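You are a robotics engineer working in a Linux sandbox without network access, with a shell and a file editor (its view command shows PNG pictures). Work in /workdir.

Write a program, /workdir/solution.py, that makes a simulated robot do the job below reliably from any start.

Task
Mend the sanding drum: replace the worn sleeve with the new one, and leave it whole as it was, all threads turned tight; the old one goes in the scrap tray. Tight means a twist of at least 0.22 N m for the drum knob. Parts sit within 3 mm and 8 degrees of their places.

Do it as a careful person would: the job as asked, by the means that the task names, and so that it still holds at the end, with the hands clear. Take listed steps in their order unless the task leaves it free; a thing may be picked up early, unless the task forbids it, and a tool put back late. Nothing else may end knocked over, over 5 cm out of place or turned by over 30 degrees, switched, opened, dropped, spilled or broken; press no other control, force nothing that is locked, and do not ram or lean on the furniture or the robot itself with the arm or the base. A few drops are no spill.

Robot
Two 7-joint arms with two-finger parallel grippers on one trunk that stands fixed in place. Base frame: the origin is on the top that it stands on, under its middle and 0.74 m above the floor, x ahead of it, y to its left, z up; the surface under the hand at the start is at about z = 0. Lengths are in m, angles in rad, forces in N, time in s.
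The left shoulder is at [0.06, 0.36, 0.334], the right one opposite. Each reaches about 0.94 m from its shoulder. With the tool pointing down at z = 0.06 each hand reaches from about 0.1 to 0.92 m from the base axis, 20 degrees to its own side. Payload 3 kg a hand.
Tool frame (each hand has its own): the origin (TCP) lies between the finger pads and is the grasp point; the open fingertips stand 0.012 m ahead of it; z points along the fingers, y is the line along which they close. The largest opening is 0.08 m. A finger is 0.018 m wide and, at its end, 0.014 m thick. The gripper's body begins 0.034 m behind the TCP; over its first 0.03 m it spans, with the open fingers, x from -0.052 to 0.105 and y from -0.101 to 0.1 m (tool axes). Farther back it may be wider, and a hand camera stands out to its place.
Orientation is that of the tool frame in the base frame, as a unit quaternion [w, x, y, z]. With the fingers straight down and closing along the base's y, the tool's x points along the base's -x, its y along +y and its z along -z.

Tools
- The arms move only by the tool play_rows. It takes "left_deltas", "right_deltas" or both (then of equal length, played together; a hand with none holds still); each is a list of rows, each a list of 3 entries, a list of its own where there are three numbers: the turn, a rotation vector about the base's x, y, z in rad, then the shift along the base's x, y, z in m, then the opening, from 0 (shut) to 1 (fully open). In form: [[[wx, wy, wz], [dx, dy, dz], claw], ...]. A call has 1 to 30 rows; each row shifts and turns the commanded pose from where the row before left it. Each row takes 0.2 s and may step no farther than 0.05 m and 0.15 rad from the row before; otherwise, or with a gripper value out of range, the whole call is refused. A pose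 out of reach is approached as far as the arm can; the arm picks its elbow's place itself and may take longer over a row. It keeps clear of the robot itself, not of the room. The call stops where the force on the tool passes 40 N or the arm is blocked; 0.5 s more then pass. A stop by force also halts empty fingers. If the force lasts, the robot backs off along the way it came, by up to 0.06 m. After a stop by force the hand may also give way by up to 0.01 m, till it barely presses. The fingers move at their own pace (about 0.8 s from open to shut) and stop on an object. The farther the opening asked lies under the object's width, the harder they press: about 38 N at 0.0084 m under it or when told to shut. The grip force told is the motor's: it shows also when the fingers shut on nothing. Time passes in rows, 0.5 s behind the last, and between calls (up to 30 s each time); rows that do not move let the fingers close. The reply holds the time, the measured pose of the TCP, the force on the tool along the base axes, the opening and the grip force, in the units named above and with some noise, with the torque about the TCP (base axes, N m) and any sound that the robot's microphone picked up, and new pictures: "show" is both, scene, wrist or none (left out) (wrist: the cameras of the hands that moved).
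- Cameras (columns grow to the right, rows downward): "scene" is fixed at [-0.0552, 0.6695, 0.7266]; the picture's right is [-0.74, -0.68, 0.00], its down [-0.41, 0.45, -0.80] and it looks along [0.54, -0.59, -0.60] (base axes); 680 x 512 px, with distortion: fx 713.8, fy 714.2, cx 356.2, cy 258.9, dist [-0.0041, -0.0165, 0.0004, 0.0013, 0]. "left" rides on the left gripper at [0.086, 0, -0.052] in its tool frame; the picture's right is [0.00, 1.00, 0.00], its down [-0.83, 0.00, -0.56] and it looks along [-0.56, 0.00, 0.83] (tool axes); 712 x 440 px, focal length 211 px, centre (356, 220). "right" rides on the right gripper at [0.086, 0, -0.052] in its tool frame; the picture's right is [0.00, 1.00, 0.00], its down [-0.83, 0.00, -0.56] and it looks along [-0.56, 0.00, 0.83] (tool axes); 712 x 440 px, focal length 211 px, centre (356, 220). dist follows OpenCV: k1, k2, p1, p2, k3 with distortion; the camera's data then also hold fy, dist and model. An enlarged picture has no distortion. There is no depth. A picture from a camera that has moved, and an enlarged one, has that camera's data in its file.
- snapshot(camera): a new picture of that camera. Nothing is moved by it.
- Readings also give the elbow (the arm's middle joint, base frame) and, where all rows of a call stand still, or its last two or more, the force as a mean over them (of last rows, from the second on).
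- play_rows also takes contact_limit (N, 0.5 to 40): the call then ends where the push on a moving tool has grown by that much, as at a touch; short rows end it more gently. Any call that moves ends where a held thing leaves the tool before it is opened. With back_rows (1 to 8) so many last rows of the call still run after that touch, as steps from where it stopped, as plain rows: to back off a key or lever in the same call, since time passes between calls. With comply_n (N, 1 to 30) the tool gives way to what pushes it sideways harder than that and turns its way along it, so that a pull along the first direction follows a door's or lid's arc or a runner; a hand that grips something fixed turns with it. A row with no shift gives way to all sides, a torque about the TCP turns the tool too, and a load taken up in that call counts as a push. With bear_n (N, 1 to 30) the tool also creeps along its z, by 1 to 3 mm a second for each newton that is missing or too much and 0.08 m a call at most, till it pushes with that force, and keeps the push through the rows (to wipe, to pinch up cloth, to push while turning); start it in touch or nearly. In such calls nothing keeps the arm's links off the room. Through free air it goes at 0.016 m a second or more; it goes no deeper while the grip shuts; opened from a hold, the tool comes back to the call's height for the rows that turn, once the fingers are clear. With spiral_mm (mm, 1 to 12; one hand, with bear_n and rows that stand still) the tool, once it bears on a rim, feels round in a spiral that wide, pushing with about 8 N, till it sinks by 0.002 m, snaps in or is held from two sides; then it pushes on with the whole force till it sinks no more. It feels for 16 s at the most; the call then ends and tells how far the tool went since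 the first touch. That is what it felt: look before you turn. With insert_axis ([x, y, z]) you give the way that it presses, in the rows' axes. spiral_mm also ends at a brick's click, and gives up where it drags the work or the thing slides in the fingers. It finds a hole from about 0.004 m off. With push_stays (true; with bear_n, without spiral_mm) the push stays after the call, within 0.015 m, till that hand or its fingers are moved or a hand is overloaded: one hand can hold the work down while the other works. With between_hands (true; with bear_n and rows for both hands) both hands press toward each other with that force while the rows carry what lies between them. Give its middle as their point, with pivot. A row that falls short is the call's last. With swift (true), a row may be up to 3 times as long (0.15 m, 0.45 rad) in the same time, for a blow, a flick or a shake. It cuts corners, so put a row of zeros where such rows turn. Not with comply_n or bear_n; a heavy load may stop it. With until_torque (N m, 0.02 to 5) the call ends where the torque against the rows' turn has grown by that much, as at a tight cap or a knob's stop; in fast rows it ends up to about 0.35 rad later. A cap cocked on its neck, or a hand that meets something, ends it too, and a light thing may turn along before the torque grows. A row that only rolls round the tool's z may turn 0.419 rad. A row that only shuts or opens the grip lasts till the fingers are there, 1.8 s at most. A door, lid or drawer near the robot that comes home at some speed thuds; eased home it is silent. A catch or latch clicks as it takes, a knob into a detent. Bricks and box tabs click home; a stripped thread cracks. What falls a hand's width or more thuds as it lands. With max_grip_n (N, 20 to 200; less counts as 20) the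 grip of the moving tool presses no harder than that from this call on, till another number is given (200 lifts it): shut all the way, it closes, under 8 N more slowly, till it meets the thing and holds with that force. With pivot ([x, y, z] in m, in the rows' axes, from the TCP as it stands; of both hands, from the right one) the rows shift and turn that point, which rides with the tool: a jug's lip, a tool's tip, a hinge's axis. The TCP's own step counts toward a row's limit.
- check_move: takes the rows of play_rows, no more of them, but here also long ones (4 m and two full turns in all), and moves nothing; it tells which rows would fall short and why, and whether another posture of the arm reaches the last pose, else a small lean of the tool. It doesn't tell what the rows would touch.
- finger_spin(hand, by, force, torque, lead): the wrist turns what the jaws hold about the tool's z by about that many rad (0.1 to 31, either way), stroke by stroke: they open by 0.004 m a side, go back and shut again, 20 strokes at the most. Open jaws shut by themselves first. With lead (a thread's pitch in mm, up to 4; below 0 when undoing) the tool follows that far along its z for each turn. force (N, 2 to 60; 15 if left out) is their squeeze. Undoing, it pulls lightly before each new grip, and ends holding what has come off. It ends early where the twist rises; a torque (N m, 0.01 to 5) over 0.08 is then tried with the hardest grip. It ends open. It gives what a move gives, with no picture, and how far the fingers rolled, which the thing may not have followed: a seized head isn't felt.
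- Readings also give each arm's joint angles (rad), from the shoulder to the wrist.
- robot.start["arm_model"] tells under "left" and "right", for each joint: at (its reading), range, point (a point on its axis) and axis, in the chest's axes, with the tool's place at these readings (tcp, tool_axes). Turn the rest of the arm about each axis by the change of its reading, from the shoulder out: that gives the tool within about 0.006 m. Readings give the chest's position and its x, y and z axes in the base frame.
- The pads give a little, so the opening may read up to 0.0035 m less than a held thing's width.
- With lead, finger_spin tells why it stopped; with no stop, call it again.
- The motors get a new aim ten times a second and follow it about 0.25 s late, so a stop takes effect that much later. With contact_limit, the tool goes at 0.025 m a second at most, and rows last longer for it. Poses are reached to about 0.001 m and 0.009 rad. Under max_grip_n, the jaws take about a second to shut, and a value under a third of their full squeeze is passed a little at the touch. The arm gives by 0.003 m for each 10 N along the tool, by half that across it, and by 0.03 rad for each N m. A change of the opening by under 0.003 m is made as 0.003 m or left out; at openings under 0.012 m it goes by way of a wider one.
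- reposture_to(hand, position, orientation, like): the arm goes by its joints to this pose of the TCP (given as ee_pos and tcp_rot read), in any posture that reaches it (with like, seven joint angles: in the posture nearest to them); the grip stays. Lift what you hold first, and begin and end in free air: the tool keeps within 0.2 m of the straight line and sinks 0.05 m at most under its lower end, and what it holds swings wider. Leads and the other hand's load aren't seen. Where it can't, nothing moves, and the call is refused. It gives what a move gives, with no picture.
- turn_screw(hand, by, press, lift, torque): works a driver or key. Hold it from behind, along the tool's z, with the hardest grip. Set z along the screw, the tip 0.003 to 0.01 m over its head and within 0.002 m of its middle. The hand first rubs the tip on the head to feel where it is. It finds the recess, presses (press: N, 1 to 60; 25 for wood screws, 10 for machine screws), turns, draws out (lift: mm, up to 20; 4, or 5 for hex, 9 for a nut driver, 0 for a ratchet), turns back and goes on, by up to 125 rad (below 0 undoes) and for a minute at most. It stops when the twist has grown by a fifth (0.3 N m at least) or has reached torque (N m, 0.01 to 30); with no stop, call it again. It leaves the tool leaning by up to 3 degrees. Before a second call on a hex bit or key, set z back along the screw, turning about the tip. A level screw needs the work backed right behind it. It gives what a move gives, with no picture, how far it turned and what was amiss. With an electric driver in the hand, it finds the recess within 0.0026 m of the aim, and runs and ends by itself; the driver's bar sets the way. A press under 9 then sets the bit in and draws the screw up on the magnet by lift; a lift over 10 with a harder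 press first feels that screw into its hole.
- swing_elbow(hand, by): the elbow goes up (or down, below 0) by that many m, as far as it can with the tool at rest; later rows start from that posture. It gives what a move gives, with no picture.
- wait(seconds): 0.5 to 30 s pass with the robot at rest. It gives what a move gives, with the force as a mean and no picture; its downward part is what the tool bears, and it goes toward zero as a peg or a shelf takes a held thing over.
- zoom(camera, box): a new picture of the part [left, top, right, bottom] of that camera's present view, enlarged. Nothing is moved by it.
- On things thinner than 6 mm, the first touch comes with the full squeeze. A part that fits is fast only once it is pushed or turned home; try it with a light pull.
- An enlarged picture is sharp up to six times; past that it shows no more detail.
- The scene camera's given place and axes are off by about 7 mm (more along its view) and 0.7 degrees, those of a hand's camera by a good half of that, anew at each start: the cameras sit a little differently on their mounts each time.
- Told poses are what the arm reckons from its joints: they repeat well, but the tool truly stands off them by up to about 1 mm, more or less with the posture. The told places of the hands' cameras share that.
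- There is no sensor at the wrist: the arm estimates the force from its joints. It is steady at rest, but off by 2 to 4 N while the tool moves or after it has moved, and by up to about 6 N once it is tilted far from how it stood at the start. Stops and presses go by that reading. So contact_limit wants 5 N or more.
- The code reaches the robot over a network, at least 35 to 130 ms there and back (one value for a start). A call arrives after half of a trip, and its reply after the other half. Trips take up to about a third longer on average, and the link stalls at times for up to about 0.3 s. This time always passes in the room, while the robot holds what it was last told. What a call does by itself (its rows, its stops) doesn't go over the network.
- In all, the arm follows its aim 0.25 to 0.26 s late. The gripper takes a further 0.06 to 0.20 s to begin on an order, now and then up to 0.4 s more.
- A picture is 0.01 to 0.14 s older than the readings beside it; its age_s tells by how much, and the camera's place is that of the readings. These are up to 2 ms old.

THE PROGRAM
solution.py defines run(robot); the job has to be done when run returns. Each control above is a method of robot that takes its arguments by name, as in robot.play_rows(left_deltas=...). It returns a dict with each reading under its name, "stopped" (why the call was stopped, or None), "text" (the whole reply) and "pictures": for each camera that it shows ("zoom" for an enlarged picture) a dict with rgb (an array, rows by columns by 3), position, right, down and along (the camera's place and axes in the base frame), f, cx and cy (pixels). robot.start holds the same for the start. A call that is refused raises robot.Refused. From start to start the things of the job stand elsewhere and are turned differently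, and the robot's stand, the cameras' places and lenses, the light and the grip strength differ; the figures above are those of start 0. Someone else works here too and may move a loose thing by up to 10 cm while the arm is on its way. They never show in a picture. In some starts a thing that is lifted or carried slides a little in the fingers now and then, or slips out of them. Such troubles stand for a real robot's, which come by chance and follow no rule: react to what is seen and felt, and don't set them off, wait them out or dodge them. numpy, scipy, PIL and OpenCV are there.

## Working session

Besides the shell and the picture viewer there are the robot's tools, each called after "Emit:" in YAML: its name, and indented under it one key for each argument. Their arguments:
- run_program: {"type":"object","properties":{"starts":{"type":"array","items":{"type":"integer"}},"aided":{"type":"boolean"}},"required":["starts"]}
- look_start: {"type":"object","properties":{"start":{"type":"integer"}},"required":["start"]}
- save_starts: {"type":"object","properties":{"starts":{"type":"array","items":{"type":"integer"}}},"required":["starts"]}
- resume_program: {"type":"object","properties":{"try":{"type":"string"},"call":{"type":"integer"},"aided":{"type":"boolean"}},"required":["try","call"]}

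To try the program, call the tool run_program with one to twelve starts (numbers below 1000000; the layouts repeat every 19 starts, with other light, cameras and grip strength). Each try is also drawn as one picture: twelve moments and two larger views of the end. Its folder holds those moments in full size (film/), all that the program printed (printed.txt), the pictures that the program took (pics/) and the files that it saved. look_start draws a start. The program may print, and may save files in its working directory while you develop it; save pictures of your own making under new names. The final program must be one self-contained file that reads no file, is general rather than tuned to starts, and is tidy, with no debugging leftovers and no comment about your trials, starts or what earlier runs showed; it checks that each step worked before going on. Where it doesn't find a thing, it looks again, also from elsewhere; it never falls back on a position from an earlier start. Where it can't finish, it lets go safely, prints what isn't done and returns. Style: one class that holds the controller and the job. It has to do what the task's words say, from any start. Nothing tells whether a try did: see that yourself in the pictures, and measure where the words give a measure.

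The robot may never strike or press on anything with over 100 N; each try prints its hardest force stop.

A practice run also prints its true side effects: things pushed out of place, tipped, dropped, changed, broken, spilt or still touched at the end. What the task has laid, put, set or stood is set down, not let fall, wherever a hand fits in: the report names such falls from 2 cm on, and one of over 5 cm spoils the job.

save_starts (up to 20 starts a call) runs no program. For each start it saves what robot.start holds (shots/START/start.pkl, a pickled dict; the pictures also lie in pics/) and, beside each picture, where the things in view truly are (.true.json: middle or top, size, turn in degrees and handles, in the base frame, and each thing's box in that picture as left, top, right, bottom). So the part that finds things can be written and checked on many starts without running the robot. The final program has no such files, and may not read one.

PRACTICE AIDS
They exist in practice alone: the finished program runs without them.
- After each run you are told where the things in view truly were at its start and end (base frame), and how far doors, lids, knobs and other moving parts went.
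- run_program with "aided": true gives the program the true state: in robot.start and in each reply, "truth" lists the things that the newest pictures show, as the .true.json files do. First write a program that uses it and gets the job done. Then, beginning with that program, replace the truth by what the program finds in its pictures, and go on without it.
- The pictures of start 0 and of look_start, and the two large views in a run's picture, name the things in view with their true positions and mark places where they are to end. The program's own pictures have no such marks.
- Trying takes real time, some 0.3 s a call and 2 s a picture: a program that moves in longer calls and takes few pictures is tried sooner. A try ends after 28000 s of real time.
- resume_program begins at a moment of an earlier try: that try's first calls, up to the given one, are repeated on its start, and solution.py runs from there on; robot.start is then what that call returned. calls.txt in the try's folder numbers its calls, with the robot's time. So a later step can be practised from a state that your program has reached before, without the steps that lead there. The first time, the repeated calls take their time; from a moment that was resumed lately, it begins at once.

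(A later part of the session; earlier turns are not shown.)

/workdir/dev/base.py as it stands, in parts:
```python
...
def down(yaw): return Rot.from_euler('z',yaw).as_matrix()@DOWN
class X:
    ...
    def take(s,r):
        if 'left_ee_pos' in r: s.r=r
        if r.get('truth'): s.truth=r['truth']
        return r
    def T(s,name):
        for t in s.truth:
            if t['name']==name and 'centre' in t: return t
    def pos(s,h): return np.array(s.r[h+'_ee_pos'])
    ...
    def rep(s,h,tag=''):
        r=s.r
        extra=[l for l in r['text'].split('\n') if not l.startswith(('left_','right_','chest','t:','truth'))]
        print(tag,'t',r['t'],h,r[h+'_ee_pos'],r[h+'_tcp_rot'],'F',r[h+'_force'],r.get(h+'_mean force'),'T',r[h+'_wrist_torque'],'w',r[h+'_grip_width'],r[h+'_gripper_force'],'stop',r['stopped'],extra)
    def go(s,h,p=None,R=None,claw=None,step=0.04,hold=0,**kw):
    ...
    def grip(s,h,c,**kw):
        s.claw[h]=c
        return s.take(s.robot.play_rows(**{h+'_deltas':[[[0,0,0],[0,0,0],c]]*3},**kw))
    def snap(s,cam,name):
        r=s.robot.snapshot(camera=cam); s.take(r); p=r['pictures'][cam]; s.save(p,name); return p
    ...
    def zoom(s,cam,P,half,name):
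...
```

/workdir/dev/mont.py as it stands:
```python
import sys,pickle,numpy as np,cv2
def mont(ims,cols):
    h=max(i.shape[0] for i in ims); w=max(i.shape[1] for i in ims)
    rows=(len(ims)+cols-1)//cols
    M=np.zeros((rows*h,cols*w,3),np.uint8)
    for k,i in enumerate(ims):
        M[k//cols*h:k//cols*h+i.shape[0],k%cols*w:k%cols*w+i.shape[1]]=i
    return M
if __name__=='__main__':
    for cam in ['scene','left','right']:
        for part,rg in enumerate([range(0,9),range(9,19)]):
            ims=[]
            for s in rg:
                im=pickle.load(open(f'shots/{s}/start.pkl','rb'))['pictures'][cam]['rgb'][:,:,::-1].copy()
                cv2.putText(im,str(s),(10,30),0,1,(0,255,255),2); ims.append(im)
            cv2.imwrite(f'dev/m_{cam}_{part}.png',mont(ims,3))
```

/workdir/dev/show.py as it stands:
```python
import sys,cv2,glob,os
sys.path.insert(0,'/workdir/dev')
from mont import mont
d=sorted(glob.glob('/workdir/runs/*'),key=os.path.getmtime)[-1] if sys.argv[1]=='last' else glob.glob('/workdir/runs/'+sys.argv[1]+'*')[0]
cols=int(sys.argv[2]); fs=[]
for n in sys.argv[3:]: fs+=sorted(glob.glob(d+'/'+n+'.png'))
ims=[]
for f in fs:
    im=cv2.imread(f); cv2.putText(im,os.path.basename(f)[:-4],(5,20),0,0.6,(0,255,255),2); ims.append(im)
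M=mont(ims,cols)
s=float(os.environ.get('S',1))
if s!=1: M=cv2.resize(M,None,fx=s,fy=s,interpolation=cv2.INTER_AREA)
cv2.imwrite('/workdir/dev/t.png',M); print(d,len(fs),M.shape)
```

View /workdir/dev/t.png

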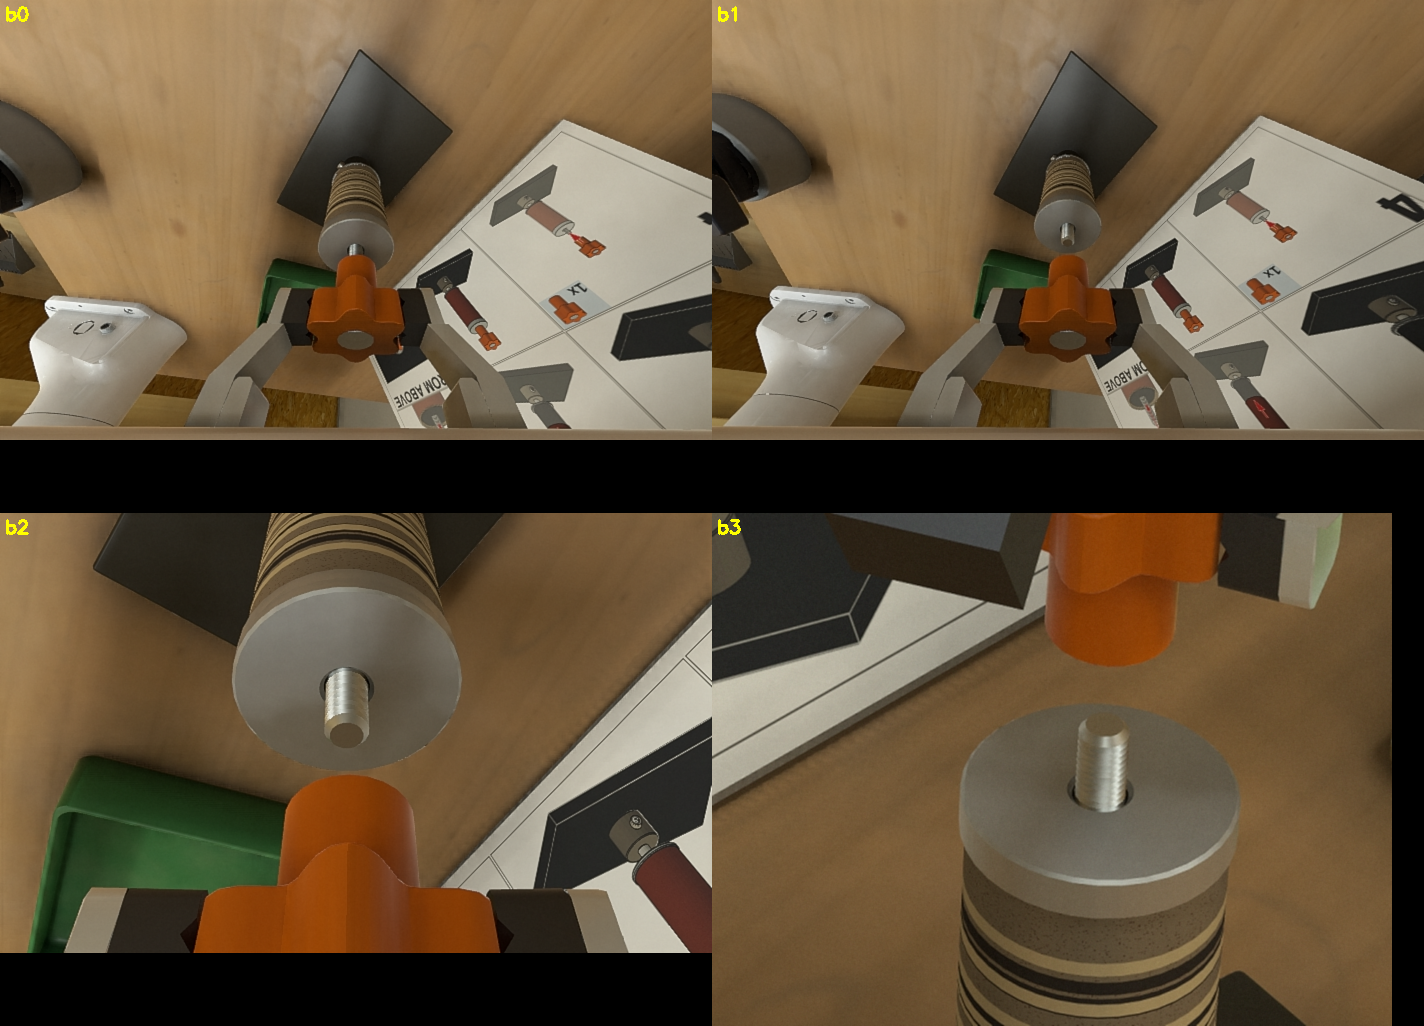

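```bash
cd /workdir; cat > dev/e3.py <<'E'
def run(robot):
    x=X(robot); h='right'; x.claw[h]=0
    R=down(0.3)
    x.go(h,[0.21,-0.05,0.2],R); x.go(h,[0.21,-0.05,0.04],R); x.rep(h,'over')
    x.go(h,[0.21,-0.05,0.02],R,step=0.002,contact_limit=5); x.rep(h,'touch')
    x.snap(h,'c0')
    x.grip(h,0.75); x.go(h,[0.21,-0.05,0.21]); x.snap(h,'c1'); print(x.T('drum knob'))
    d=np.array(x.T('clamp disc')['centre'])
    x.go(h,[d[0],d[1],0.21],claw=0.8); x.go(h,[d[0],d[1],0.1405]); x.go(h,[d[0],d[1],0.1405]); x.rep(h,'atdisc')
    x.grip(h,0,max_grip_n=20); x.rep(h,'shut'); x.snap(h,'c2'); x.zoom('scene',[d[0],d[1],0.135],0.04,'c3')
    for i in range(3):
        x.go(h,x.pos(h)+[0,0,0.004],hold=3); x.rep(h,'lift')
    x.go(h,x.pos(h)+[0,0,0.03]); x.snap(h,'c4');  x.zoom(h,[d[0],d[1],0.14],0.04,'c5'); print(x.T('clamp disc'))
    x.go(h,[0.21,-0.15,0.18]); x.go(h,[0.21,-0.15,0.025]);x.go(h,[0.21,-0.15,0.005],step=0.002,contact_limit=5); x.rep(h,'touch'); x.snap(h,'c6'); print(x.T('clamp disc'))
    x.grip(h,0.8); x.go(h,[0.21,-0.15,0.19]); x.go(h,[d[0],d[1],0.19]); x.snap(h,'c7'); x.zoom(h,[d[0],d[1],0.14],0.035,'c8')
    x.go(h,[d[0],d[1],0.122]); x.go(h,[d[0],d[1],0.122]); x.rep(h,'atsleeve')
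    x.grip(h,0,max_grip_n=20); x.rep(h,'shut'); x.snap(h,'c9')
    for i in range(8):
        x.go(h,x.pos(h)+[0,0,0.002],hold=3); x.rep(h,'lift')
    x.snap(h,'d0'); print(x.truth)
E
cat dev/base.py dev/e3.py > solution.py
```

```text
(no output)
```

Emit:
resume_program:
  try: "004_start0"
  call: 16
  aided: true

```text
start 0: the program ran to its end; ended at 272 s after 48 calls; force stops 0; side effects: none; picture: runs/005_start0/film.png
truly, at the start (base frame, m): sanding drum middle [0.337, 0.106, 0.075], turned -105.0 degrees; new sleeve middle [0.43, 0.374, 0.047], turned -113.0 degrees; clamp disc middle [0.337, 0.106, 0.132], turned -105.0 degrees; drum knob middle [0.337, 0.106, 0.154], turned -105.0 degrees; worn sleeve middle [0.337, 0.106, 0.09], turned -105.0 degrees; scrap tray top [0.329, -0.14, 0.004], turned 90.0 degrees; spares board middle [0.343, 0.373, 0.012], turned -116.0 degrees; leaflet middle [0.571, -0.002, 0.133], turned -98.0 degrees; scrap tray middle [0.329, -0.14, 0.018], turned -90.0 degrees
truly, at the end (base frame, m): sanding drum middle [0.335, 0.105, 0.075], turned -104.0 degrees; new sleeve middle [0.43, 0.374, 0.047], turned -113.0 degrees; clamp disc middle [0.335, 0.105, 0.132], turned -104.0 degrees; drum knob middle [0.24, -0.008, 0.016], turned 53.0 degrees; worn sleeve middle [0.335, 0.105, 0.09], turned -104.0 degrees; scrap tray top [0.329, -0.14, 0.004], turned 90.0 degrees; scrap tray middle [0.329, -0.14, 0.018], turned -90.0 degrees; leaflet middle [0.571, -0.002, 0.133], turned -98.0 degrees; spares board middle [0.343, 0.373, 0.012], turned -116.0 degrees
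55, -0.01] F [-1.2, -0.4, -0.7] [-1.0, -0.33, -0.71] T [-0.08, -0.1, -0.11] w 0.0 29.3 stop None ["right joints allow a turn about the tool's z of: [5.76, 0.0]"]
lift t 265.7 right [0.2456, -0.0199, 0.179] [0.053, 0.293, 0.954, -0.01] F [-0.1, 0.0, -1.7] [-0.06, -0.04, -1.6] T [-0.14, -0.02, -0.18] w 0.0 29.4 stop None ["right joints allow a turn about the tool's z of: [5.76, 0.0]"]
lift t 267.1 right [0.2456, -0.02, 0.1809] [0.053, 0.293, 0.954, -0.01] F [-0.7, 1.0, -0.9] [-0.53, 0.94, -0.81] T [-0.22, -0.11, -0.2] w 0.0 29.5 stop None ["right joints allow a turn about the tool's z of: [5.76, 0.0]"]
lift t 268.5 right [0.2456, -0.02, 0.1826] [0.053, 0.293, 0.954, -0.01] F [-0.4, -0.2, -1.3] [-0.42, -0.26, -1.39] T [-0.14, -0.12, -0.24] w 0.0 29.1 stop None ["right joints allow a turn about the tool's z of: [5.76, 0.0]"]
lift t 270.0 right [0.2455, -0.0199, 0.1847] [0.053, 0.293, 0.954, -0.01] F [-0.9, -0.3, -3.3] [-0.86, -0.4, -3.2] T [-0.15, -0.11, -0.21] w 0.0 29.8 stop None ["right joints allow a turn about the tool's z of: [5.76, 0.0]"]
lift t 271.4 right [0.2449, -0.0207, 0.1868] [0.053, 0.293, 0.955, -0.01] F [1.0, 1.2, -2.8] [0.84, 1.15, -2.72] T [-0.3, 0.03, -0.2] w 0.0 29.0 stop None ["right joints allow a turn about the tool's z of: [5.76, 0.0]"]
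[{'name': 'sanding drum', 'centre': [0.335, 0.105, 0.075], 'size': [0.17, 0.11, 0.15], 'yaw': -104.0, 'tilt': 0, 'foot_top_z': [0.0, 0.15]}, {'name': 'new sleeve', 'centre': [0.43, 0.374, 0.047], 'size': [0.043, 0.043, 0.076], 'yaw': -113.0, 'tilt': 0, 'foot_top_z': [0.009, 0.085]}, {'name': 'clamp disc', 'centre': [0.335, 0.105, 0.132], 'size': [0.044, 0.044, 0.008], 'yaw': -104.0, 'tilt': 0, 'foot_top_z': [0.128, 0.136]}, {'name': 'drum knob', 'centre': [0.24, -0.008, 0.016], 'size': [0.039, 0.037, 0.037], 'yaw': 53.0, 'tilt': 69, 'foot_top_z': [-0.008, 0.04]}, {'name': 'worn sleeve', 'centre': [0.335, 0.105, 0.09], 'size': [0.043, 0.043, 0.076], 'yaw': -104.0, 'tilt': 0, 'foot_top_z': [0.052, 0.128]}, {'name': 'scrap tray', 'top': [0.329, -0.14, 0.004], 'size': [0.14, 0.11], 'yaw': 90.0}, {'name': 'scrap tray', 'centre': [0.329, -0.14, 0.018], 'size': [0.15, 0.12, 0.035], 'yaw': -90.0, 'tilt': 0, 'foot_top_z': [0.0, 0.035]}, {'name': 'leaflet', 'centre': [0.571, -0.002, 0.133], 'size': [0.42, 0.193, 0.265], 'yaw': -98.0, 'tilt': 0, 'foot_top_z': [0.0, 0.265]}, {'name': 'spares board', 'centre': [0.343, 0.373, 0.012], 'size': [0.16, 0.16, 0.024], 'yaw': -116.0, 'tilt': 0, 'foot_top_z': [0.0, 0.024]}]
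```

```bash
cd /workdir; cut -c1-330 runs/005_start0/printed.txt | head -16; cat runs/005_start0/calls.txt | sed -n 15,40p
```

```text
over t 197.2 right [0.291, 0.0521, 0.1966] [0.001, 0.342, 0.94, 0.002] F [0.0, 0.5, -1.3] None T [-0.07, -0.05, 0.01] w 0.0362 37.7 stop None ['right hand out of reach, approached as far as the arm can: row 1 (row 1: joint 2, 7 at its end (1 is at the shoulder); short by 0.022 m and 0.122 rad)', "right joints allow a turn about 
touch t 214.3 right [0.2217, 0.0148, 0.1241] [0.037, 0.261, 0.965, 0.001] F [0.2, -0.5, -1.0] None T [0.05, 0.12, 0.01] w 0.0362 36.8 stop None ['right hand out of reach, approached as far as the arm can: row 10 (row 10: joint 7 at its end (1 is at the shoulder); short by 0.003 m and 0.035 rad)', "right joints allow a turn about
{'name': 'drum knob', 'centre': [0.24, -0.008, 0.016], 'size': [0.039, 0.037, 0.037], 'yaw': 53.0, 'tilt': 69, 'foot_top_z': [-0.008, 0.04]}
atdisc t 220.5 right [0.2253, -0.0252, 0.2036] [0.041, 0.269, 0.962, -0.002] F [-0.1, -0.7, -1.6] None T [-0.01, -0.03, -0.09] w 0.0643 0.1 stop None ['right hand out of reach, approached as far as the arm can: row 1 (row 1: joint 2, 7 at its end (1 is at the shoulder); short by 0.029 m and 0.0 rad)', "right joints allow a turn 
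shut t 224.3 right [0.2251, -0.0256, 0.2033] [0.041, 0.269, 0.962, -0.002] F [-0.1, -0.7, -0.8] [-0.14, -0.6, -1.22] T [0.01, 0.09, -0.06] w 0.0 0.1 stop None ["right joints allow a turn about the tool's z of: [5.76, 0.0]"]
lift t 226.3 right [0.2251, -0.0255, 0.2069] [0.041, 0.269, 0.962, -0.002] F [0.3, 0.6, -2.3] [0.28, 0.56, -2.36] T [-0.1, 0.09, -0.16] w 0.0 0.0 stop None ["right joints allow a turn about the tool's z of: [5.76, 0.0]"]
lift t 227.7 right [0.2249, -0.0256, 0.2119] [0.041, 0.269, 0.962, -0.002] F [-1.1, 1.4, -1.6] [-0.93, 1.04, -1.66] T [-0.15, -0.04, -0.24] w 0.0 0.0 stop None ["right joints allow a turn about the tool's z of: [5.76, 0.0]"]
lift t 229.1 right [0.2251, -0.0255, 0.2157] [0.041, 0.269, 0.962, -0.002] F [-0.7, 0.5, -0.6] [-0.63, 0.39, -0.52] T [-0.03, 0.05, -0.24] w 0.0 0.0 stop None ["right joints allow a turn about the tool's z of: [6.283, 0.0]"]
{'name': 'clamp disc', 'centre': [0.335, 0.105, 0.132], 'size': [0.044, 0.044, 0.008], 'yaw': -104.0, 'tilt': 0, 'foot_top_z': [0.128, 0.136]}
touch t 250.3 right [0.2122, -0.0774, 0.178] [0.05, 0.281, 0.958, -0.007] F [1.3, -0.1, -1.0] None T [-0.01, 0.22, 0.1] w 0.0 0.0 stop None ["right joints allow a turn about the tool's z of: [1.047, 0.0]"]
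{'name': 'clamp disc', 'centre': [0.335, 0.105, 0.132], 'size': [0.044, 0.044, 0.008], 'yaw': -104.0, 'tilt': 0, 'foot_top_z': [0.128, 0.136]}
atsleeve t 256.1 right [0.245, -0.0206, 0.1712] [0.053, 0.293, 0.955, -0.011] F [-0.6, 1.4, 0.6] None T [-0.43, -0.1, 0.0] w 0.0634 0.1 stop None ['right hand out of reach, approached as far as the arm can: row 1 (row 1: joint 2, 7 at its end (1 is at the shoulder); short by 0.022 m and 0.0 rad)', "right joints allow a turn abou
shut t 259.8 right [0.2449, -0.0207, 0.171] [0.054, 0.293, 0.955, -0.01] F [-0.7, 1.5, 0.6] [-0.63, 1.47, 0.67] T [-0.44, -0.13, 0.0] w 0.0 30.0 stop None ["right joints allow a turn about the tool's z of: [5.585, 0.0]"]
lift t 261.4 right [0.2449, -0.0206, 0.1731] [0.053, 0.293, 0.955, -0.01] F [0.1, 0.5, -0.7] [0.02, 0.54, -0.56] T [-0.3, -0.02, -0.05] w 0.0 29.9 stop None ["right joints allow a turn about the tool's z of: [5.585, 0.0]"]
lift t 262.8 right [0.245, -0.0205, 0.1748] [0.053, 0.293, 0.955, -0.01] F [-1.5, -0.5, -1.6] [-1.34, -0.4, -1.64] T [-0.19, -0.17, -0.07] w 0.0 29.3 stop None ["right joints allow a turn about the tool's z of: [5.76, 0.0]"]
lift t 264.2 right [0.2447, -0.0206, 0.177] [0.053, 0.293, 0.955, -0.01] F [-1.2, -0.4, -0.7] [-1.0, -0.33, -0.71] T [-0.08, -0.1, -0.11] w 0.0 29.3 stop None ["right joints allow a turn about the tool's z of: [5.76, 0.0]"]
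15 194.7 s play_rows
16 194.8 s snapshot
17 196.4 s play_rows
18 197.2 s play_rows
19 203.8 s play_rows
20 210.5 s play_rows
21 211.7 s play_rows
22 214.3 s play_rows
23 214.4 s snapshot
24 216.1 s play_rows
25 217.4 s play_rows
26 217.5 s snapshot
27 218.9 s play_rows
28 219.7 s play_rows
29 220.5 s play_rows
30 224.3 s play_rows
31 224.5 s snapshot
32 224.6 s snapshot
33 224.8 s zoom
34 226.3 s play_rows
35 227.7 s play_rows
36 229.1 s play_rows
37 230.0 s play_rows
38 230.1 s snapshot
39 230.3 s zoom
40 231.3 s play_rows
```

View /workdir/runs/005_start0/film.png

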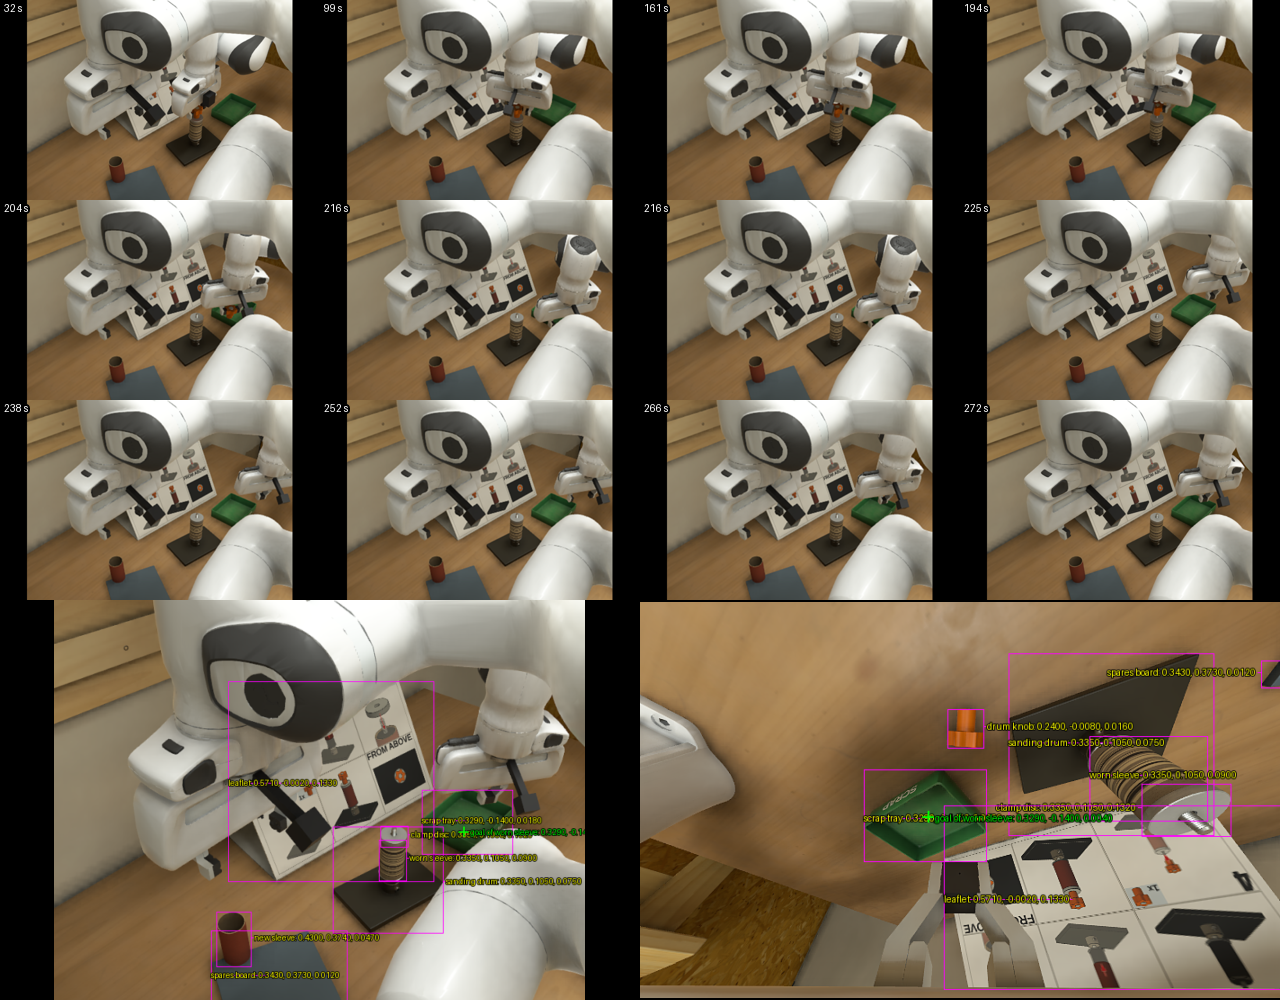

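```bash
cd /workdir; cat >> dev/base.py <<'E'
    def unwind(s,h,q7=-0.6):
        q=s.r[h+'_joint angles'][6]; d=(q7-q)*(-1 if h=='right' else 1)
        n=int(np.ceil(abs(d)/0.4))
        if n: s.take(s.robot.play_rows(**{h+'_deltas':[[[0,0,d/n],[0,0,0],s.claw[h]]]*n}))
E
sed -i 's/    R=down(0.3)/    x.unwind(h,0.3); R=down(0.5)/' dev/e3.py; cat dev/base.py dev/e3.py > solution.py
```

```text
(no output)
```

Emit:
resume_program:
  try: "004_start0"
  call: 16
  aided: true

```text
start 0: the program ran to its end; ended at 249 s after 43 calls; force stops 0; side effects: drum worn is still touched; picture: runs/006_start0/film.png
truly, at the start (base frame, m): sanding drum middle [0.337, 0.106, 0.075], turned -105.0 degrees; new sleeve middle [0.43, 0.374, 0.047], turned -113.0 degrees; clamp disc middle [0.337, 0.106, 0.132], turned -105.0 degrees; drum knob middle [0.337, 0.106, 0.154], turned -105.0 degrees; worn sleeve middle [0.337, 0.106, 0.09], turned -105.0 degrees; scrap tray top [0.329, -0.14, 0.004], turned 90.0 degrees; spares board middle [0.343, 0.373, 0.012], turned -116.0 degrees; leaflet middle [0.571, -0.002, 0.133], turned -98.0 degrees; scrap tray middle [0.329, -0.14, 0.018], turned -90.0 degrees
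truly, at the end (base frame, m): sanding drum middle [0.335, 0.105, 0.075], turned -104.0 degrees; new sleeve middle [0.43, 0.374, 0.047], turned -113.0 degrees; clamp disc middle [0.209, -0.151, 0.004], turned -105.0 degrees; drum knob middle [0.211, -0.049, 0.019], turned 89.0 degrees; worn sleeve middle [0.335, 0.105, 0.106], turned -104.0 degrees; scrap tray top [0.329, -0.14, 0.004], turned 90.0 degrees; leaflet middle [0.571, -0.002, 0.133], turned -98.0 degrees; scrap tray middle [0.329, -0.14, 0.018], turned -90.0 degrees; spares board middle [0.343, 0.373, 0.012], turned -116.0 degrees
2.4] T [0.02, 0.02, -0.17] w 0.0423 18.6 stop None ["right joints allow a turn about the tool's z of: [0.175, -4.014]"]
lift t 242.7 right [0.3353, 0.1054, 0.1305] [-0.001, -0.246, 0.969, -0.001] F [0.4, 0.7, -1.3] [0.53, 0.69, -1.35] T [0.01, -0.08, -0.16] w 0.0423 18.2 stop None ["right joints allow a turn about the tool's z of: [0.175, -4.014]"]
lift t 244.1 right [0.3354, 0.1052, 0.1324] [-0.001, -0.246, 0.969, -0.001] F [-0.1, 0.2, -2.9] [-0.15, 0.22, -2.82] T [0.1, -0.06, -0.16] w 0.0423 18.8 stop None ["right joints allow a turn about the tool's z of: [0.175, -4.014]"]
lift t 245.6 right [0.3354, 0.1054, 0.134] [-0.001, -0.246, 0.969, -0.001] F [-0.5, 0.5, -3.0] [-0.47, 0.4, -2.91] T [0.01, -0.11, -0.11] w 0.0423 18.5 stop None ["right joints allow a turn about the tool's z of: [0.175, -4.014]"]
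lift t 247.0 right [0.3355, 0.1054, 0.1366] [-0.001, -0.246, 0.969, -0.001] F [-1.7, -0.4, -0.8] [-1.68, -0.37, -0.65] T [0.09, -0.22, -0.13] w 0.0423 18.4 stop None ["right joints allow a turn about the tool's z of: [0.175, -4.014]"]
lift t 248.4 right [0.3356, 0.1053, 0.1385] [-0.001, -0.246, 0.969, -0.001] F [0.5, 1.1, -1.4] [0.5, 0.93, -1.39] T [-0.07, -0.01, -0.15] w 0.0423 19.1 stop None ["right joints allow a turn about the tool's z of: [0.175, -4.014]"]
[{'name': 'sanding drum', 'centre': [0.335, 0.105, 0.075], 'size': [0.17, 0.11, 0.15], 'yaw': -104.0, 'tilt': 0, 'foot_top_z': [0.0, 0.15]}, {'name': 'new sleeve', 'centre': [0.43, 0.374, 0.047], 'size': [0.043, 0.043, 0.076], 'yaw': -113.0, 'tilt': 0, 'foot_top_z': [0.009, 0.085]}, {'name': 'clamp disc', 'centre': [0.209, -0.151, 0.004], 'size': [0.044, 0.044, 0.008], 'yaw': -105.0, 'tilt': 0, 'foot_top_z': [0.0, 0.008]}, {'name': 'drum knob', 'centre': [0.211, -0.049, 0.019], 'size': [0.039, 0.037, 0.037], 'yaw': 89.0, 'tilt': 0, 'foot_top_z': [0.0, 0.037]}, {'name': 'worn sleeve', 'centre': [0.335, 0.105, 0.106], 'size': [0.043, 0.043, 0.076], 'yaw': -104.0, 'tilt': 0, 'foot_top_z': [0.068, 0.144]}, {'name': 'scrap tray', 'top': [0.329, -0.14, 0.004], 'size': [0.14, 0.11], 'yaw': 90.0}, {'name': 'leaflet', 'centre': [0.571, -0.002, 0.133], 'size': [0.42, 0.193, 0.265], 'yaw': -98.0, 'tilt': 0, 'foot_top_z': [0.0, 0.265]}, {'name': 'scrap tray', 'centre': [0.329, -0.14, 0.018], 'size': [0.15, 0.12, 0.035], 'yaw': -90.0, 'tilt': 0, 'foot_top_z': [0.0, 0.035]}, {'name': 'spares board', 'centre': [0.343, 0.373, 0.012], 'size': [0.16, 0.16, 0.024], 'yaw': -116.0, 'tilt': 0, 'foot_top_z': [0.0, 0.024]}]
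```

```bash
cd /workdir; cut -c1-250 runs/006_start0/printed.txt; python3 dev/show.py last 3 'c?' 'd?'
```

```text
over t 201.6 right [0.2094, -0.0499, 0.0402] [0.0, -0.247, 0.969, -0.003] F [-0.1, 1.4, -0.7] None T [-0.14, 0.05, -0.04] w 0.0362 37.5 stop None ["right joints allow a turn about the tool's z of: [2.269, -5.236]"]
touch t 203.8 right [0.2101, -0.0493, 0.0301] [0.0, -0.247, 0.969, -0.003] F [-0.2, 1.1, 0.6] None T [-0.17, 0.16, -0.06] w 0.0362 37.3 stop stopped in row 8 (right hand): the force on the tool changed by as much as was asked; the commanded pose now 
{'name': 'drum knob', 'centre': [0.211, -0.049, 0.019], 'size': [0.039, 0.037, 0.037], 'yaw': 89.0, 'tilt': 0, 'foot_top_z': [0.0, 0.037]}
atdisc t 211.4 right [0.3363, 0.1047, 0.1407] [-0.001, -0.246, 0.969, -0.001] F [0.0, 1.4, -0.1] None T [-0.18, 0.2, 0.0] w 0.0643 0.0 stop None ["right joints allow a turn about the tool's z of: [1.396, -4.887]"]
shut t 213.6 right [0.3362, 0.1047, 0.1406] [-0.001, -0.246, 0.969, -0.001] F [-0.1, 1.5, 0.2] [-0.08, 1.41, 0.04] T [-0.19, 0.19, -0.02] w 0.0423 18.6 stop None ["right joints allow a turn about the tool's z of: [1.396, -4.887]"]
lift t 215.6 right [0.3362, 0.1047, 0.1446] [-0.001, -0.246, 0.969, -0.001] F [-1.6, 1.1, -1.6] [-1.43, 1.05, -1.59] T [-0.17, 0.05, -0.15] w 0.0423 17.8 stop None ["right joints allow a turn about the tool's z of: [1.396, -4.887]"]
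lift t 217.0 right [0.336, 0.1047, 0.1484] [-0.001, -0.246, 0.969, -0.001] F [1.4, -0.1, -2.8] [1.24, -0.17, -2.66] T [0.01, 0.41, -0.23] w 0.0423 18.5 stop None ["right joints allow a turn about the tool's z of: [1.396, -4.887]"]
lift t 218.4 right [0.3359, 0.1048, 0.1526] [-0.001, -0.246, 0.969, -0.001] F [-0.1, -1.0, -1.9] [-0.12, -0.78, -1.95] T [0.04, 0.15, -0.33] w 0.0423 18.0 stop None ["right joints allow a turn about the tool's z of: [1.396, -4.887]"]
{'name': 'clamp disc', 'centre': [0.335, 0.105, 0.174], 'size': [0.044, 0.044, 0.008], 'yaw': -104.0, 'tilt': 0, 'foot_top_z': [0.17, 0.178]}
touch t 226.3 right [0.2099, -0.1505, 0.0126] [-0.001, -0.246, 0.969, -0.001] F [0.9, 1.2, 1.7] None T [-0.16, 0.1, -0.01] w 0.0421 17.5 stop stopped in row 9 (right hand): the force on the tool changed by as much as was asked; the commanded pose now
{'name': 'clamp disc', 'centre': [0.209, -0.151, 0.004], 'size': [0.044, 0.044, 0.008], 'yaw': -105.0, 'tilt': 0, 'foot_top_z': [0.0, 0.008]}
atsleeve t 234.6 right [0.3358, 0.1052, 0.1229] [-0.001, -0.246, 0.969, -0.001] F [1.2, 2.2, -0.9] None T [-0.29, 0.02, -0.08] w 0.0643 0.1 stop None ["right joints allow a turn about the tool's z of: [0.175, -4.014]"]
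shut t 236.8 right [0.3358, 0.1052, 0.1229] [-0.001, -0.246, 0.969, -0.001] F [2.1, 1.4, -0.7] [1.59, 1.76, -0.63] T [-0.13, 0.15, -0.09] w 0.0423 18.7 stop None ["right joints allow a turn about the tool's z of: [0.175, -4.014]"]
lift t 238.4 right [0.3355, 0.1052, 0.1247] [-0.001, -0.246, 0.969, -0.001] F [-1.7, 1.4, -1.3] [-1.59, 1.42, -1.23] T [-0.15, -0.23, -0.13] w 0.0423 18.4 stop None ["right joints allow a turn about the tool's z of: [0.175, -4.014]"]
lift t 239.8 right [0.3354, 0.1053, 0.1265] [-0.001, -0.246, 0.969, -0.001] F [0.2, 0.1, -0.9] [0.19, 0.04, -0.81] T [0.05, -0.08, -0.21] w 0.0423 18.6 stop None ["right joints allow a turn about the tool's z of: [0.175, -4.014]"]
lift t 241.3 right [0.3356, 0.1053, 0.1285] [-0.001, -0.246, 0.969, -0.001] F [1.3, 0.9, -2.5] [1.4, 0.84, -2.4] T [0.02, 0.02, -0.17] w 0.0423 18.6 stop None ["right joints allow a turn about the tool's z of: [0.175, -4.014]"]
lift t 242.7 right [0.3353, 0.1054, 0.1305] [-0.001, -0.246, 0.969, -0.001] F [0.4, 0.7, -1.3] [0.53, 0.69, -1.35] T [0.01, -0.08, -0.16] w 0.0423 18.2 stop None ["right joints allow a turn about the tool's z of: [0.175, -4.014]"]
lift t 244.1 right [0.3354, 0.1052, 0.1324] [-0.001, -0.246, 0.969, -0.001] F [-0.1, 0.2, -2.9] [-0.15, 0.22, -2.82] T [0.1, -0.06, -0.16] w 0.0423 18.8 stop None ["right joints allow a turn about the tool's z of: [0.175, -4.014]"]
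lift t 245.6 right [0.3354, 0.1054, 0.134] [-0.001, -0.246, 0.969, -0.001] F [-0.5, 0.5, -3.0] [-0.47, 0.4, -2.91] T [0.01, -0.11, -0.11] w 0.0423 18.5 stop None ["right joints allow a turn about the tool's z of: [0.175, -4.014]"]
lift t 247.0 right [0.3355, 0.1054, 0.1366] [-0.001, -0.246, 0.969, -0.001] F [-1.7, -0.4, -0.8] [-1.68, -0.37, -0.65] T [0.09, -0.22, -0.13] w 0.0423 18.4 stop None ["right joints allow a turn about the tool's z of: [0.175, -4.014]"]
lift t 248.4 right [0.3356, 0.1053, 0.1385] [-0.001, -0.246, 0.969, -0.001] F [0.5, 1.1, -1.4] [0.5, 0.93, -1.39] T [-0.07, -0.01, -0.15] w 0.0423 19.1 stop None ["right joints allow a turn about the tool's z of: [0.175, -4.014]"]
[{'name': 'sanding drum', 'centre': [0.335, 0.105, 0.075], 'size': [0.17, 0.11, 0.15], 'yaw': -104.0, 'tilt': 0, 'foot_top_z': [0.0, 0.15]}, {'name': 'new sleeve', 'centre': [0.43, 0.374, 0.047], 'size': [0.043, 0.043, 0.076], 'yaw': -113.0, 'tilt': 
/workdir/runs/006_start0 11 (2052, 2136, 3)
```

View /workdir/dev/t.png

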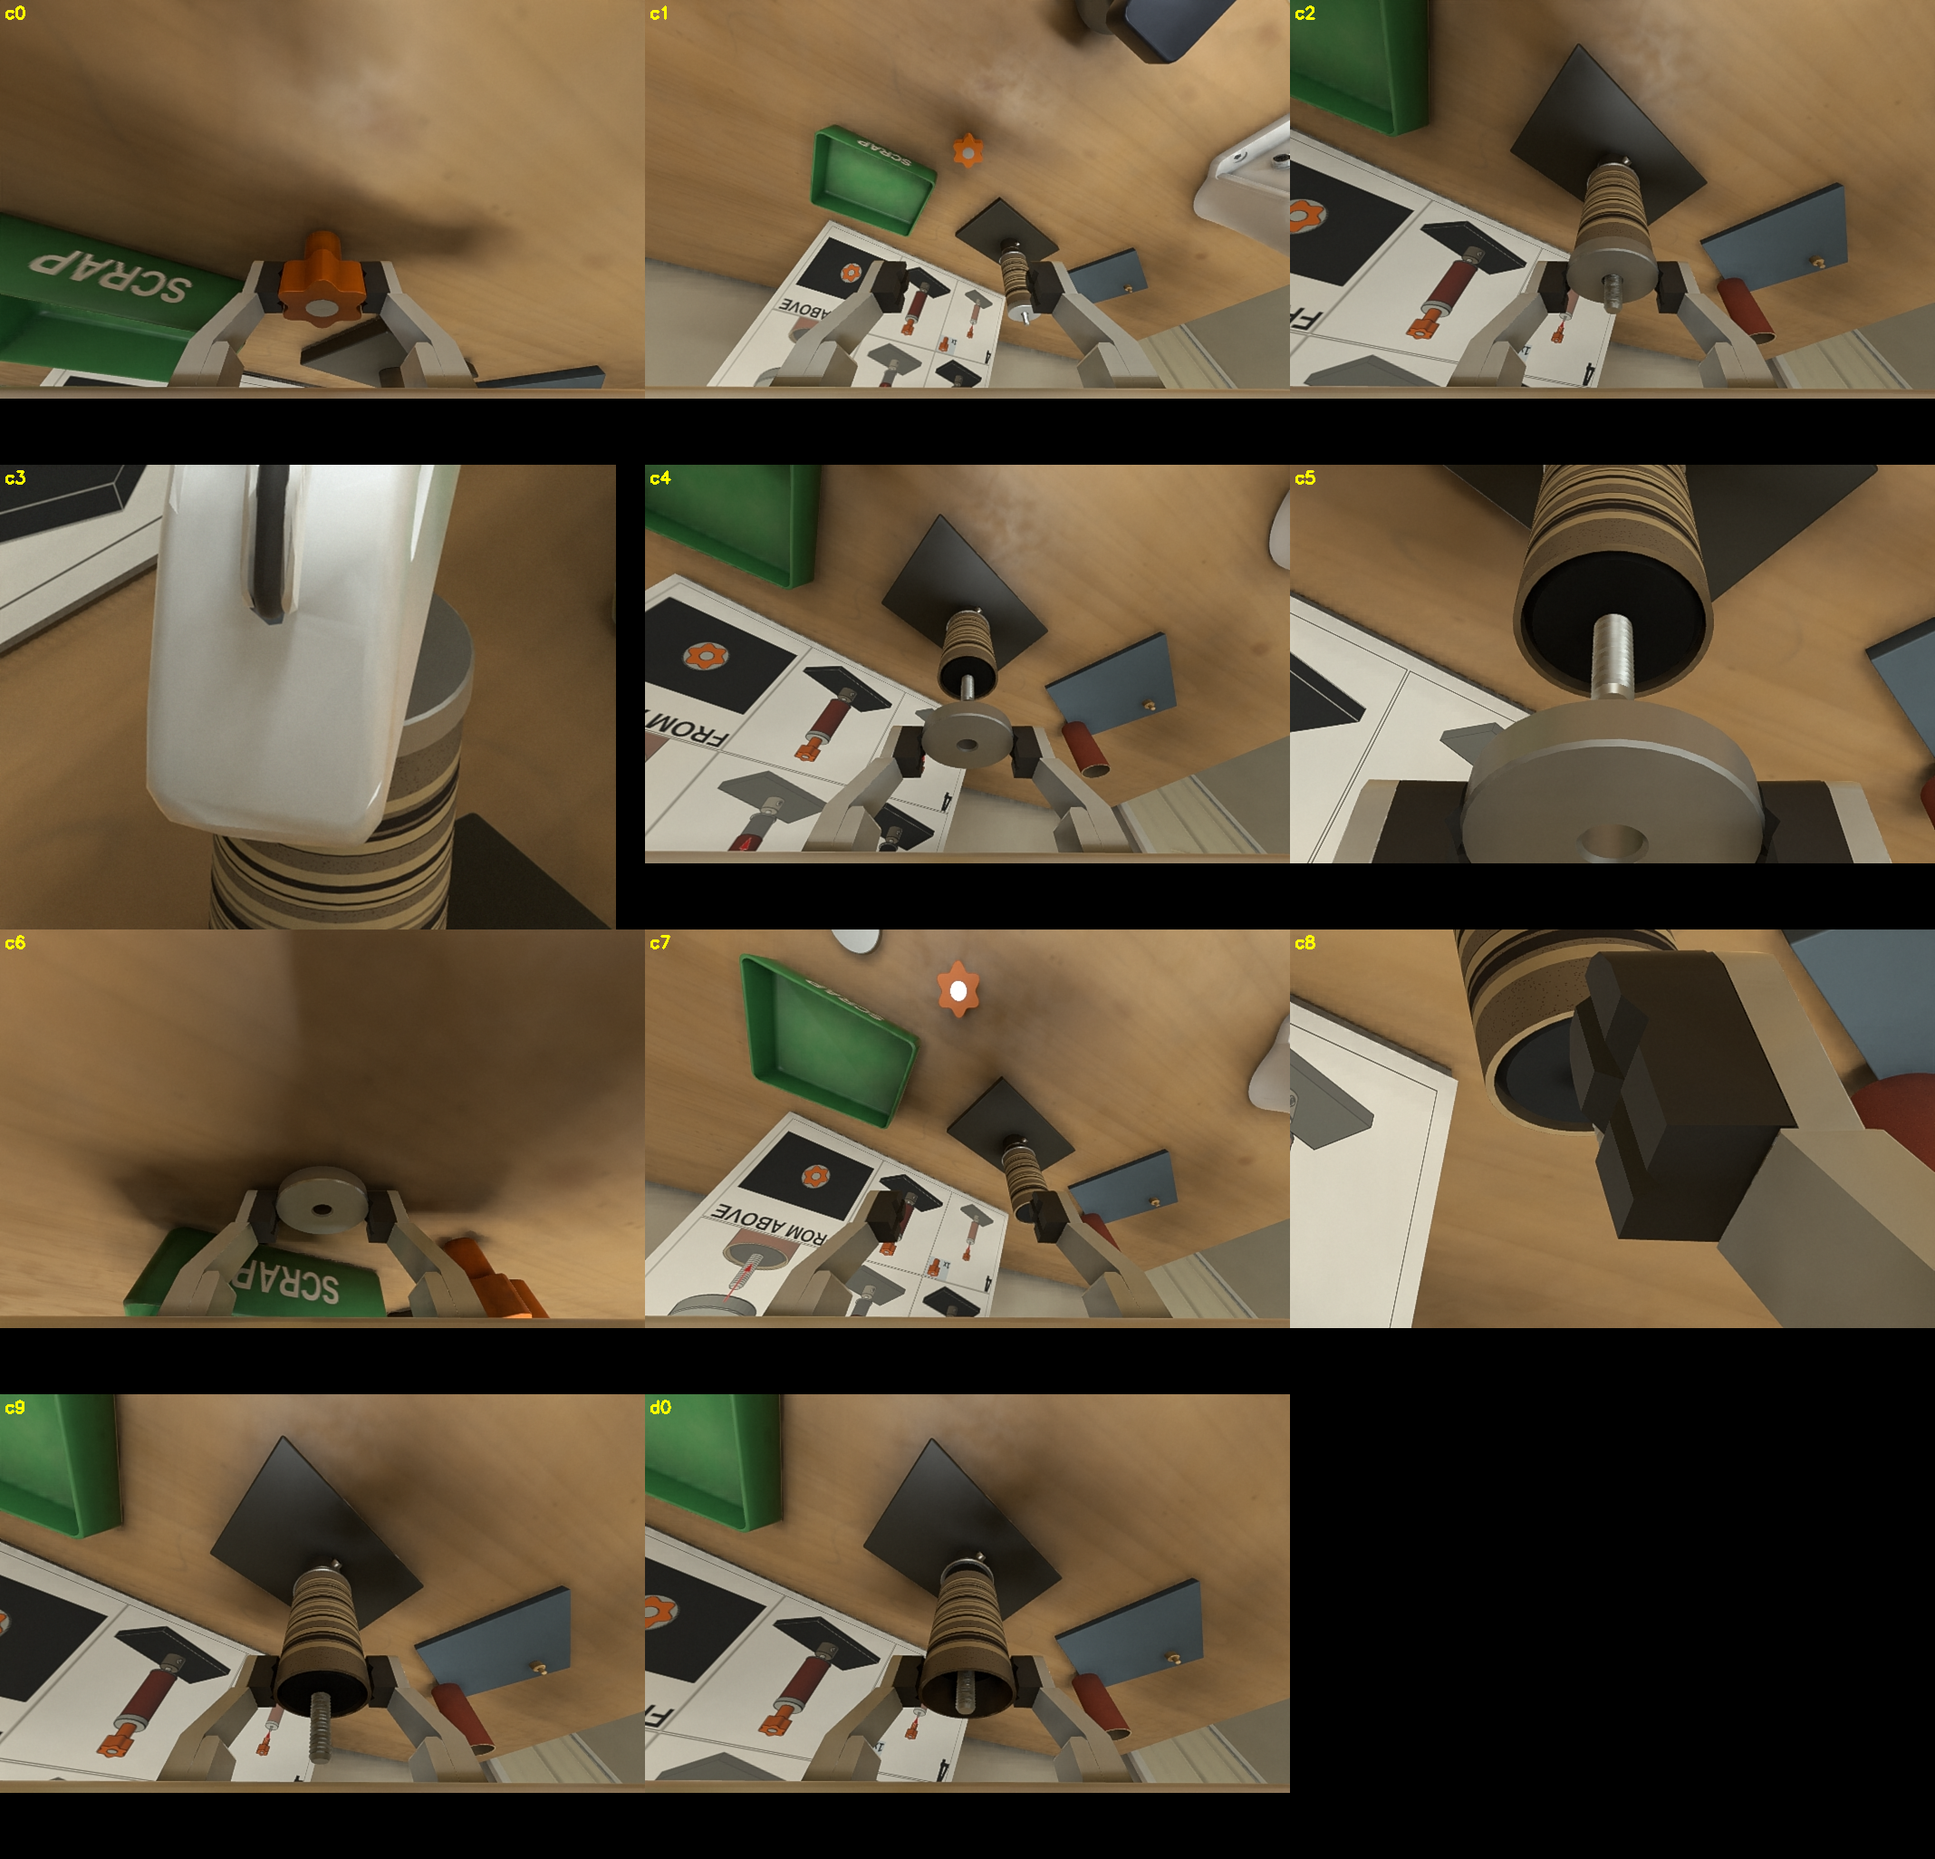

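```bash
cd /workdir; python3 - <<'E'
s=open('dev/base.py').read()
s=s.replace("""        if 'left_ee_pos' in r: s.r=r
""","""        if 'left_ee_pos' in r: s.r=r
        extra=[l for l in r['text'].split('\\n') if not l.startswith(('left_','right_','chest','t:','truth'))]
        if 'left_ee_pos' in r: open('log.txt','a').write(f"{r['t']} L{r['left_ee_pos']} {r['left_joint angles']} R{r['right_ee_pos']} {r['right_joint angles']} {extra}\\n")
""")
open('dev/base.py','w').write(s)
E
cat > dev/e4.py <<'E'
def run(robot):
    x=X(robot); h='right'; x.claw[h]=0
    x.go(h,x.pos(h)+[0,0,0.11]); x.rep(h,'out'); x.snap(h,'e0'); x.zoom('scene',[0.335,0.105,0.12],0.05,'e1')
    x.go(h,[0.329,-0.14,0.25]); x.go(h,[0.329,-0.14,0.09]); x.go(h,[0.329,-0.14,0.06],step=0.003,contact_limit=5); x.rep(h,'tray')
    x.grip(h,0.8); x.go(h,[0.329,-0.14,0.25]); x.go(h,[0.35,-0.3,0.3],down(0)); x.rep(h,'away')
    h='left'; n=np.array(x.T('new sleeve')['centre']); R=down(-0.3)
    x.go(h,[n[0],n[1],0.25],R); x.snap(h,'e2');x.zoom(h,[n[0],n[1],0.085],0.04,'e3')
    x.go(h,[n[0],n[1],0.076],R); x.go(h,[n[0],n[1],0.076],R); x.grip(h,0,max_grip_n=20); x.rep(h,'shut'); x.snap(h,'e4')
    x.go(h,[n[0],n[1],0.24],R); d=np.array(x.T('sanding drum')['centre'])
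    x.go(h,[d[0],d[1],0.24],R); x.snap(h,'e5'); x.go(h,[d[0],d[1],0.2],R); x.go(h,[d[0],d[1],0.2],R); x.rep(h,'over'); x.snap(h,'e6'); x.zoom(h,[d[0],d[1],0.135],0.04,'e7'); print(x.T('new sleeve'))
    for i in range(10):
        r=x.go(h,[d[0],d[1],0.19-i*0.01],R,step=0.003,contact_limit=7); x.rep(h,'in')
        if r['stopped']: break
    x.snap(h,'e8'); print(x.T('new sleeve'),x.T('sanding drum'))
E
cat dev/base.py dev/e4.py > solution.py; tail -2 runs/006_start0/calls.txt
```

```text
58 248.4 s play_rows
59 248.6 s snapshot
```

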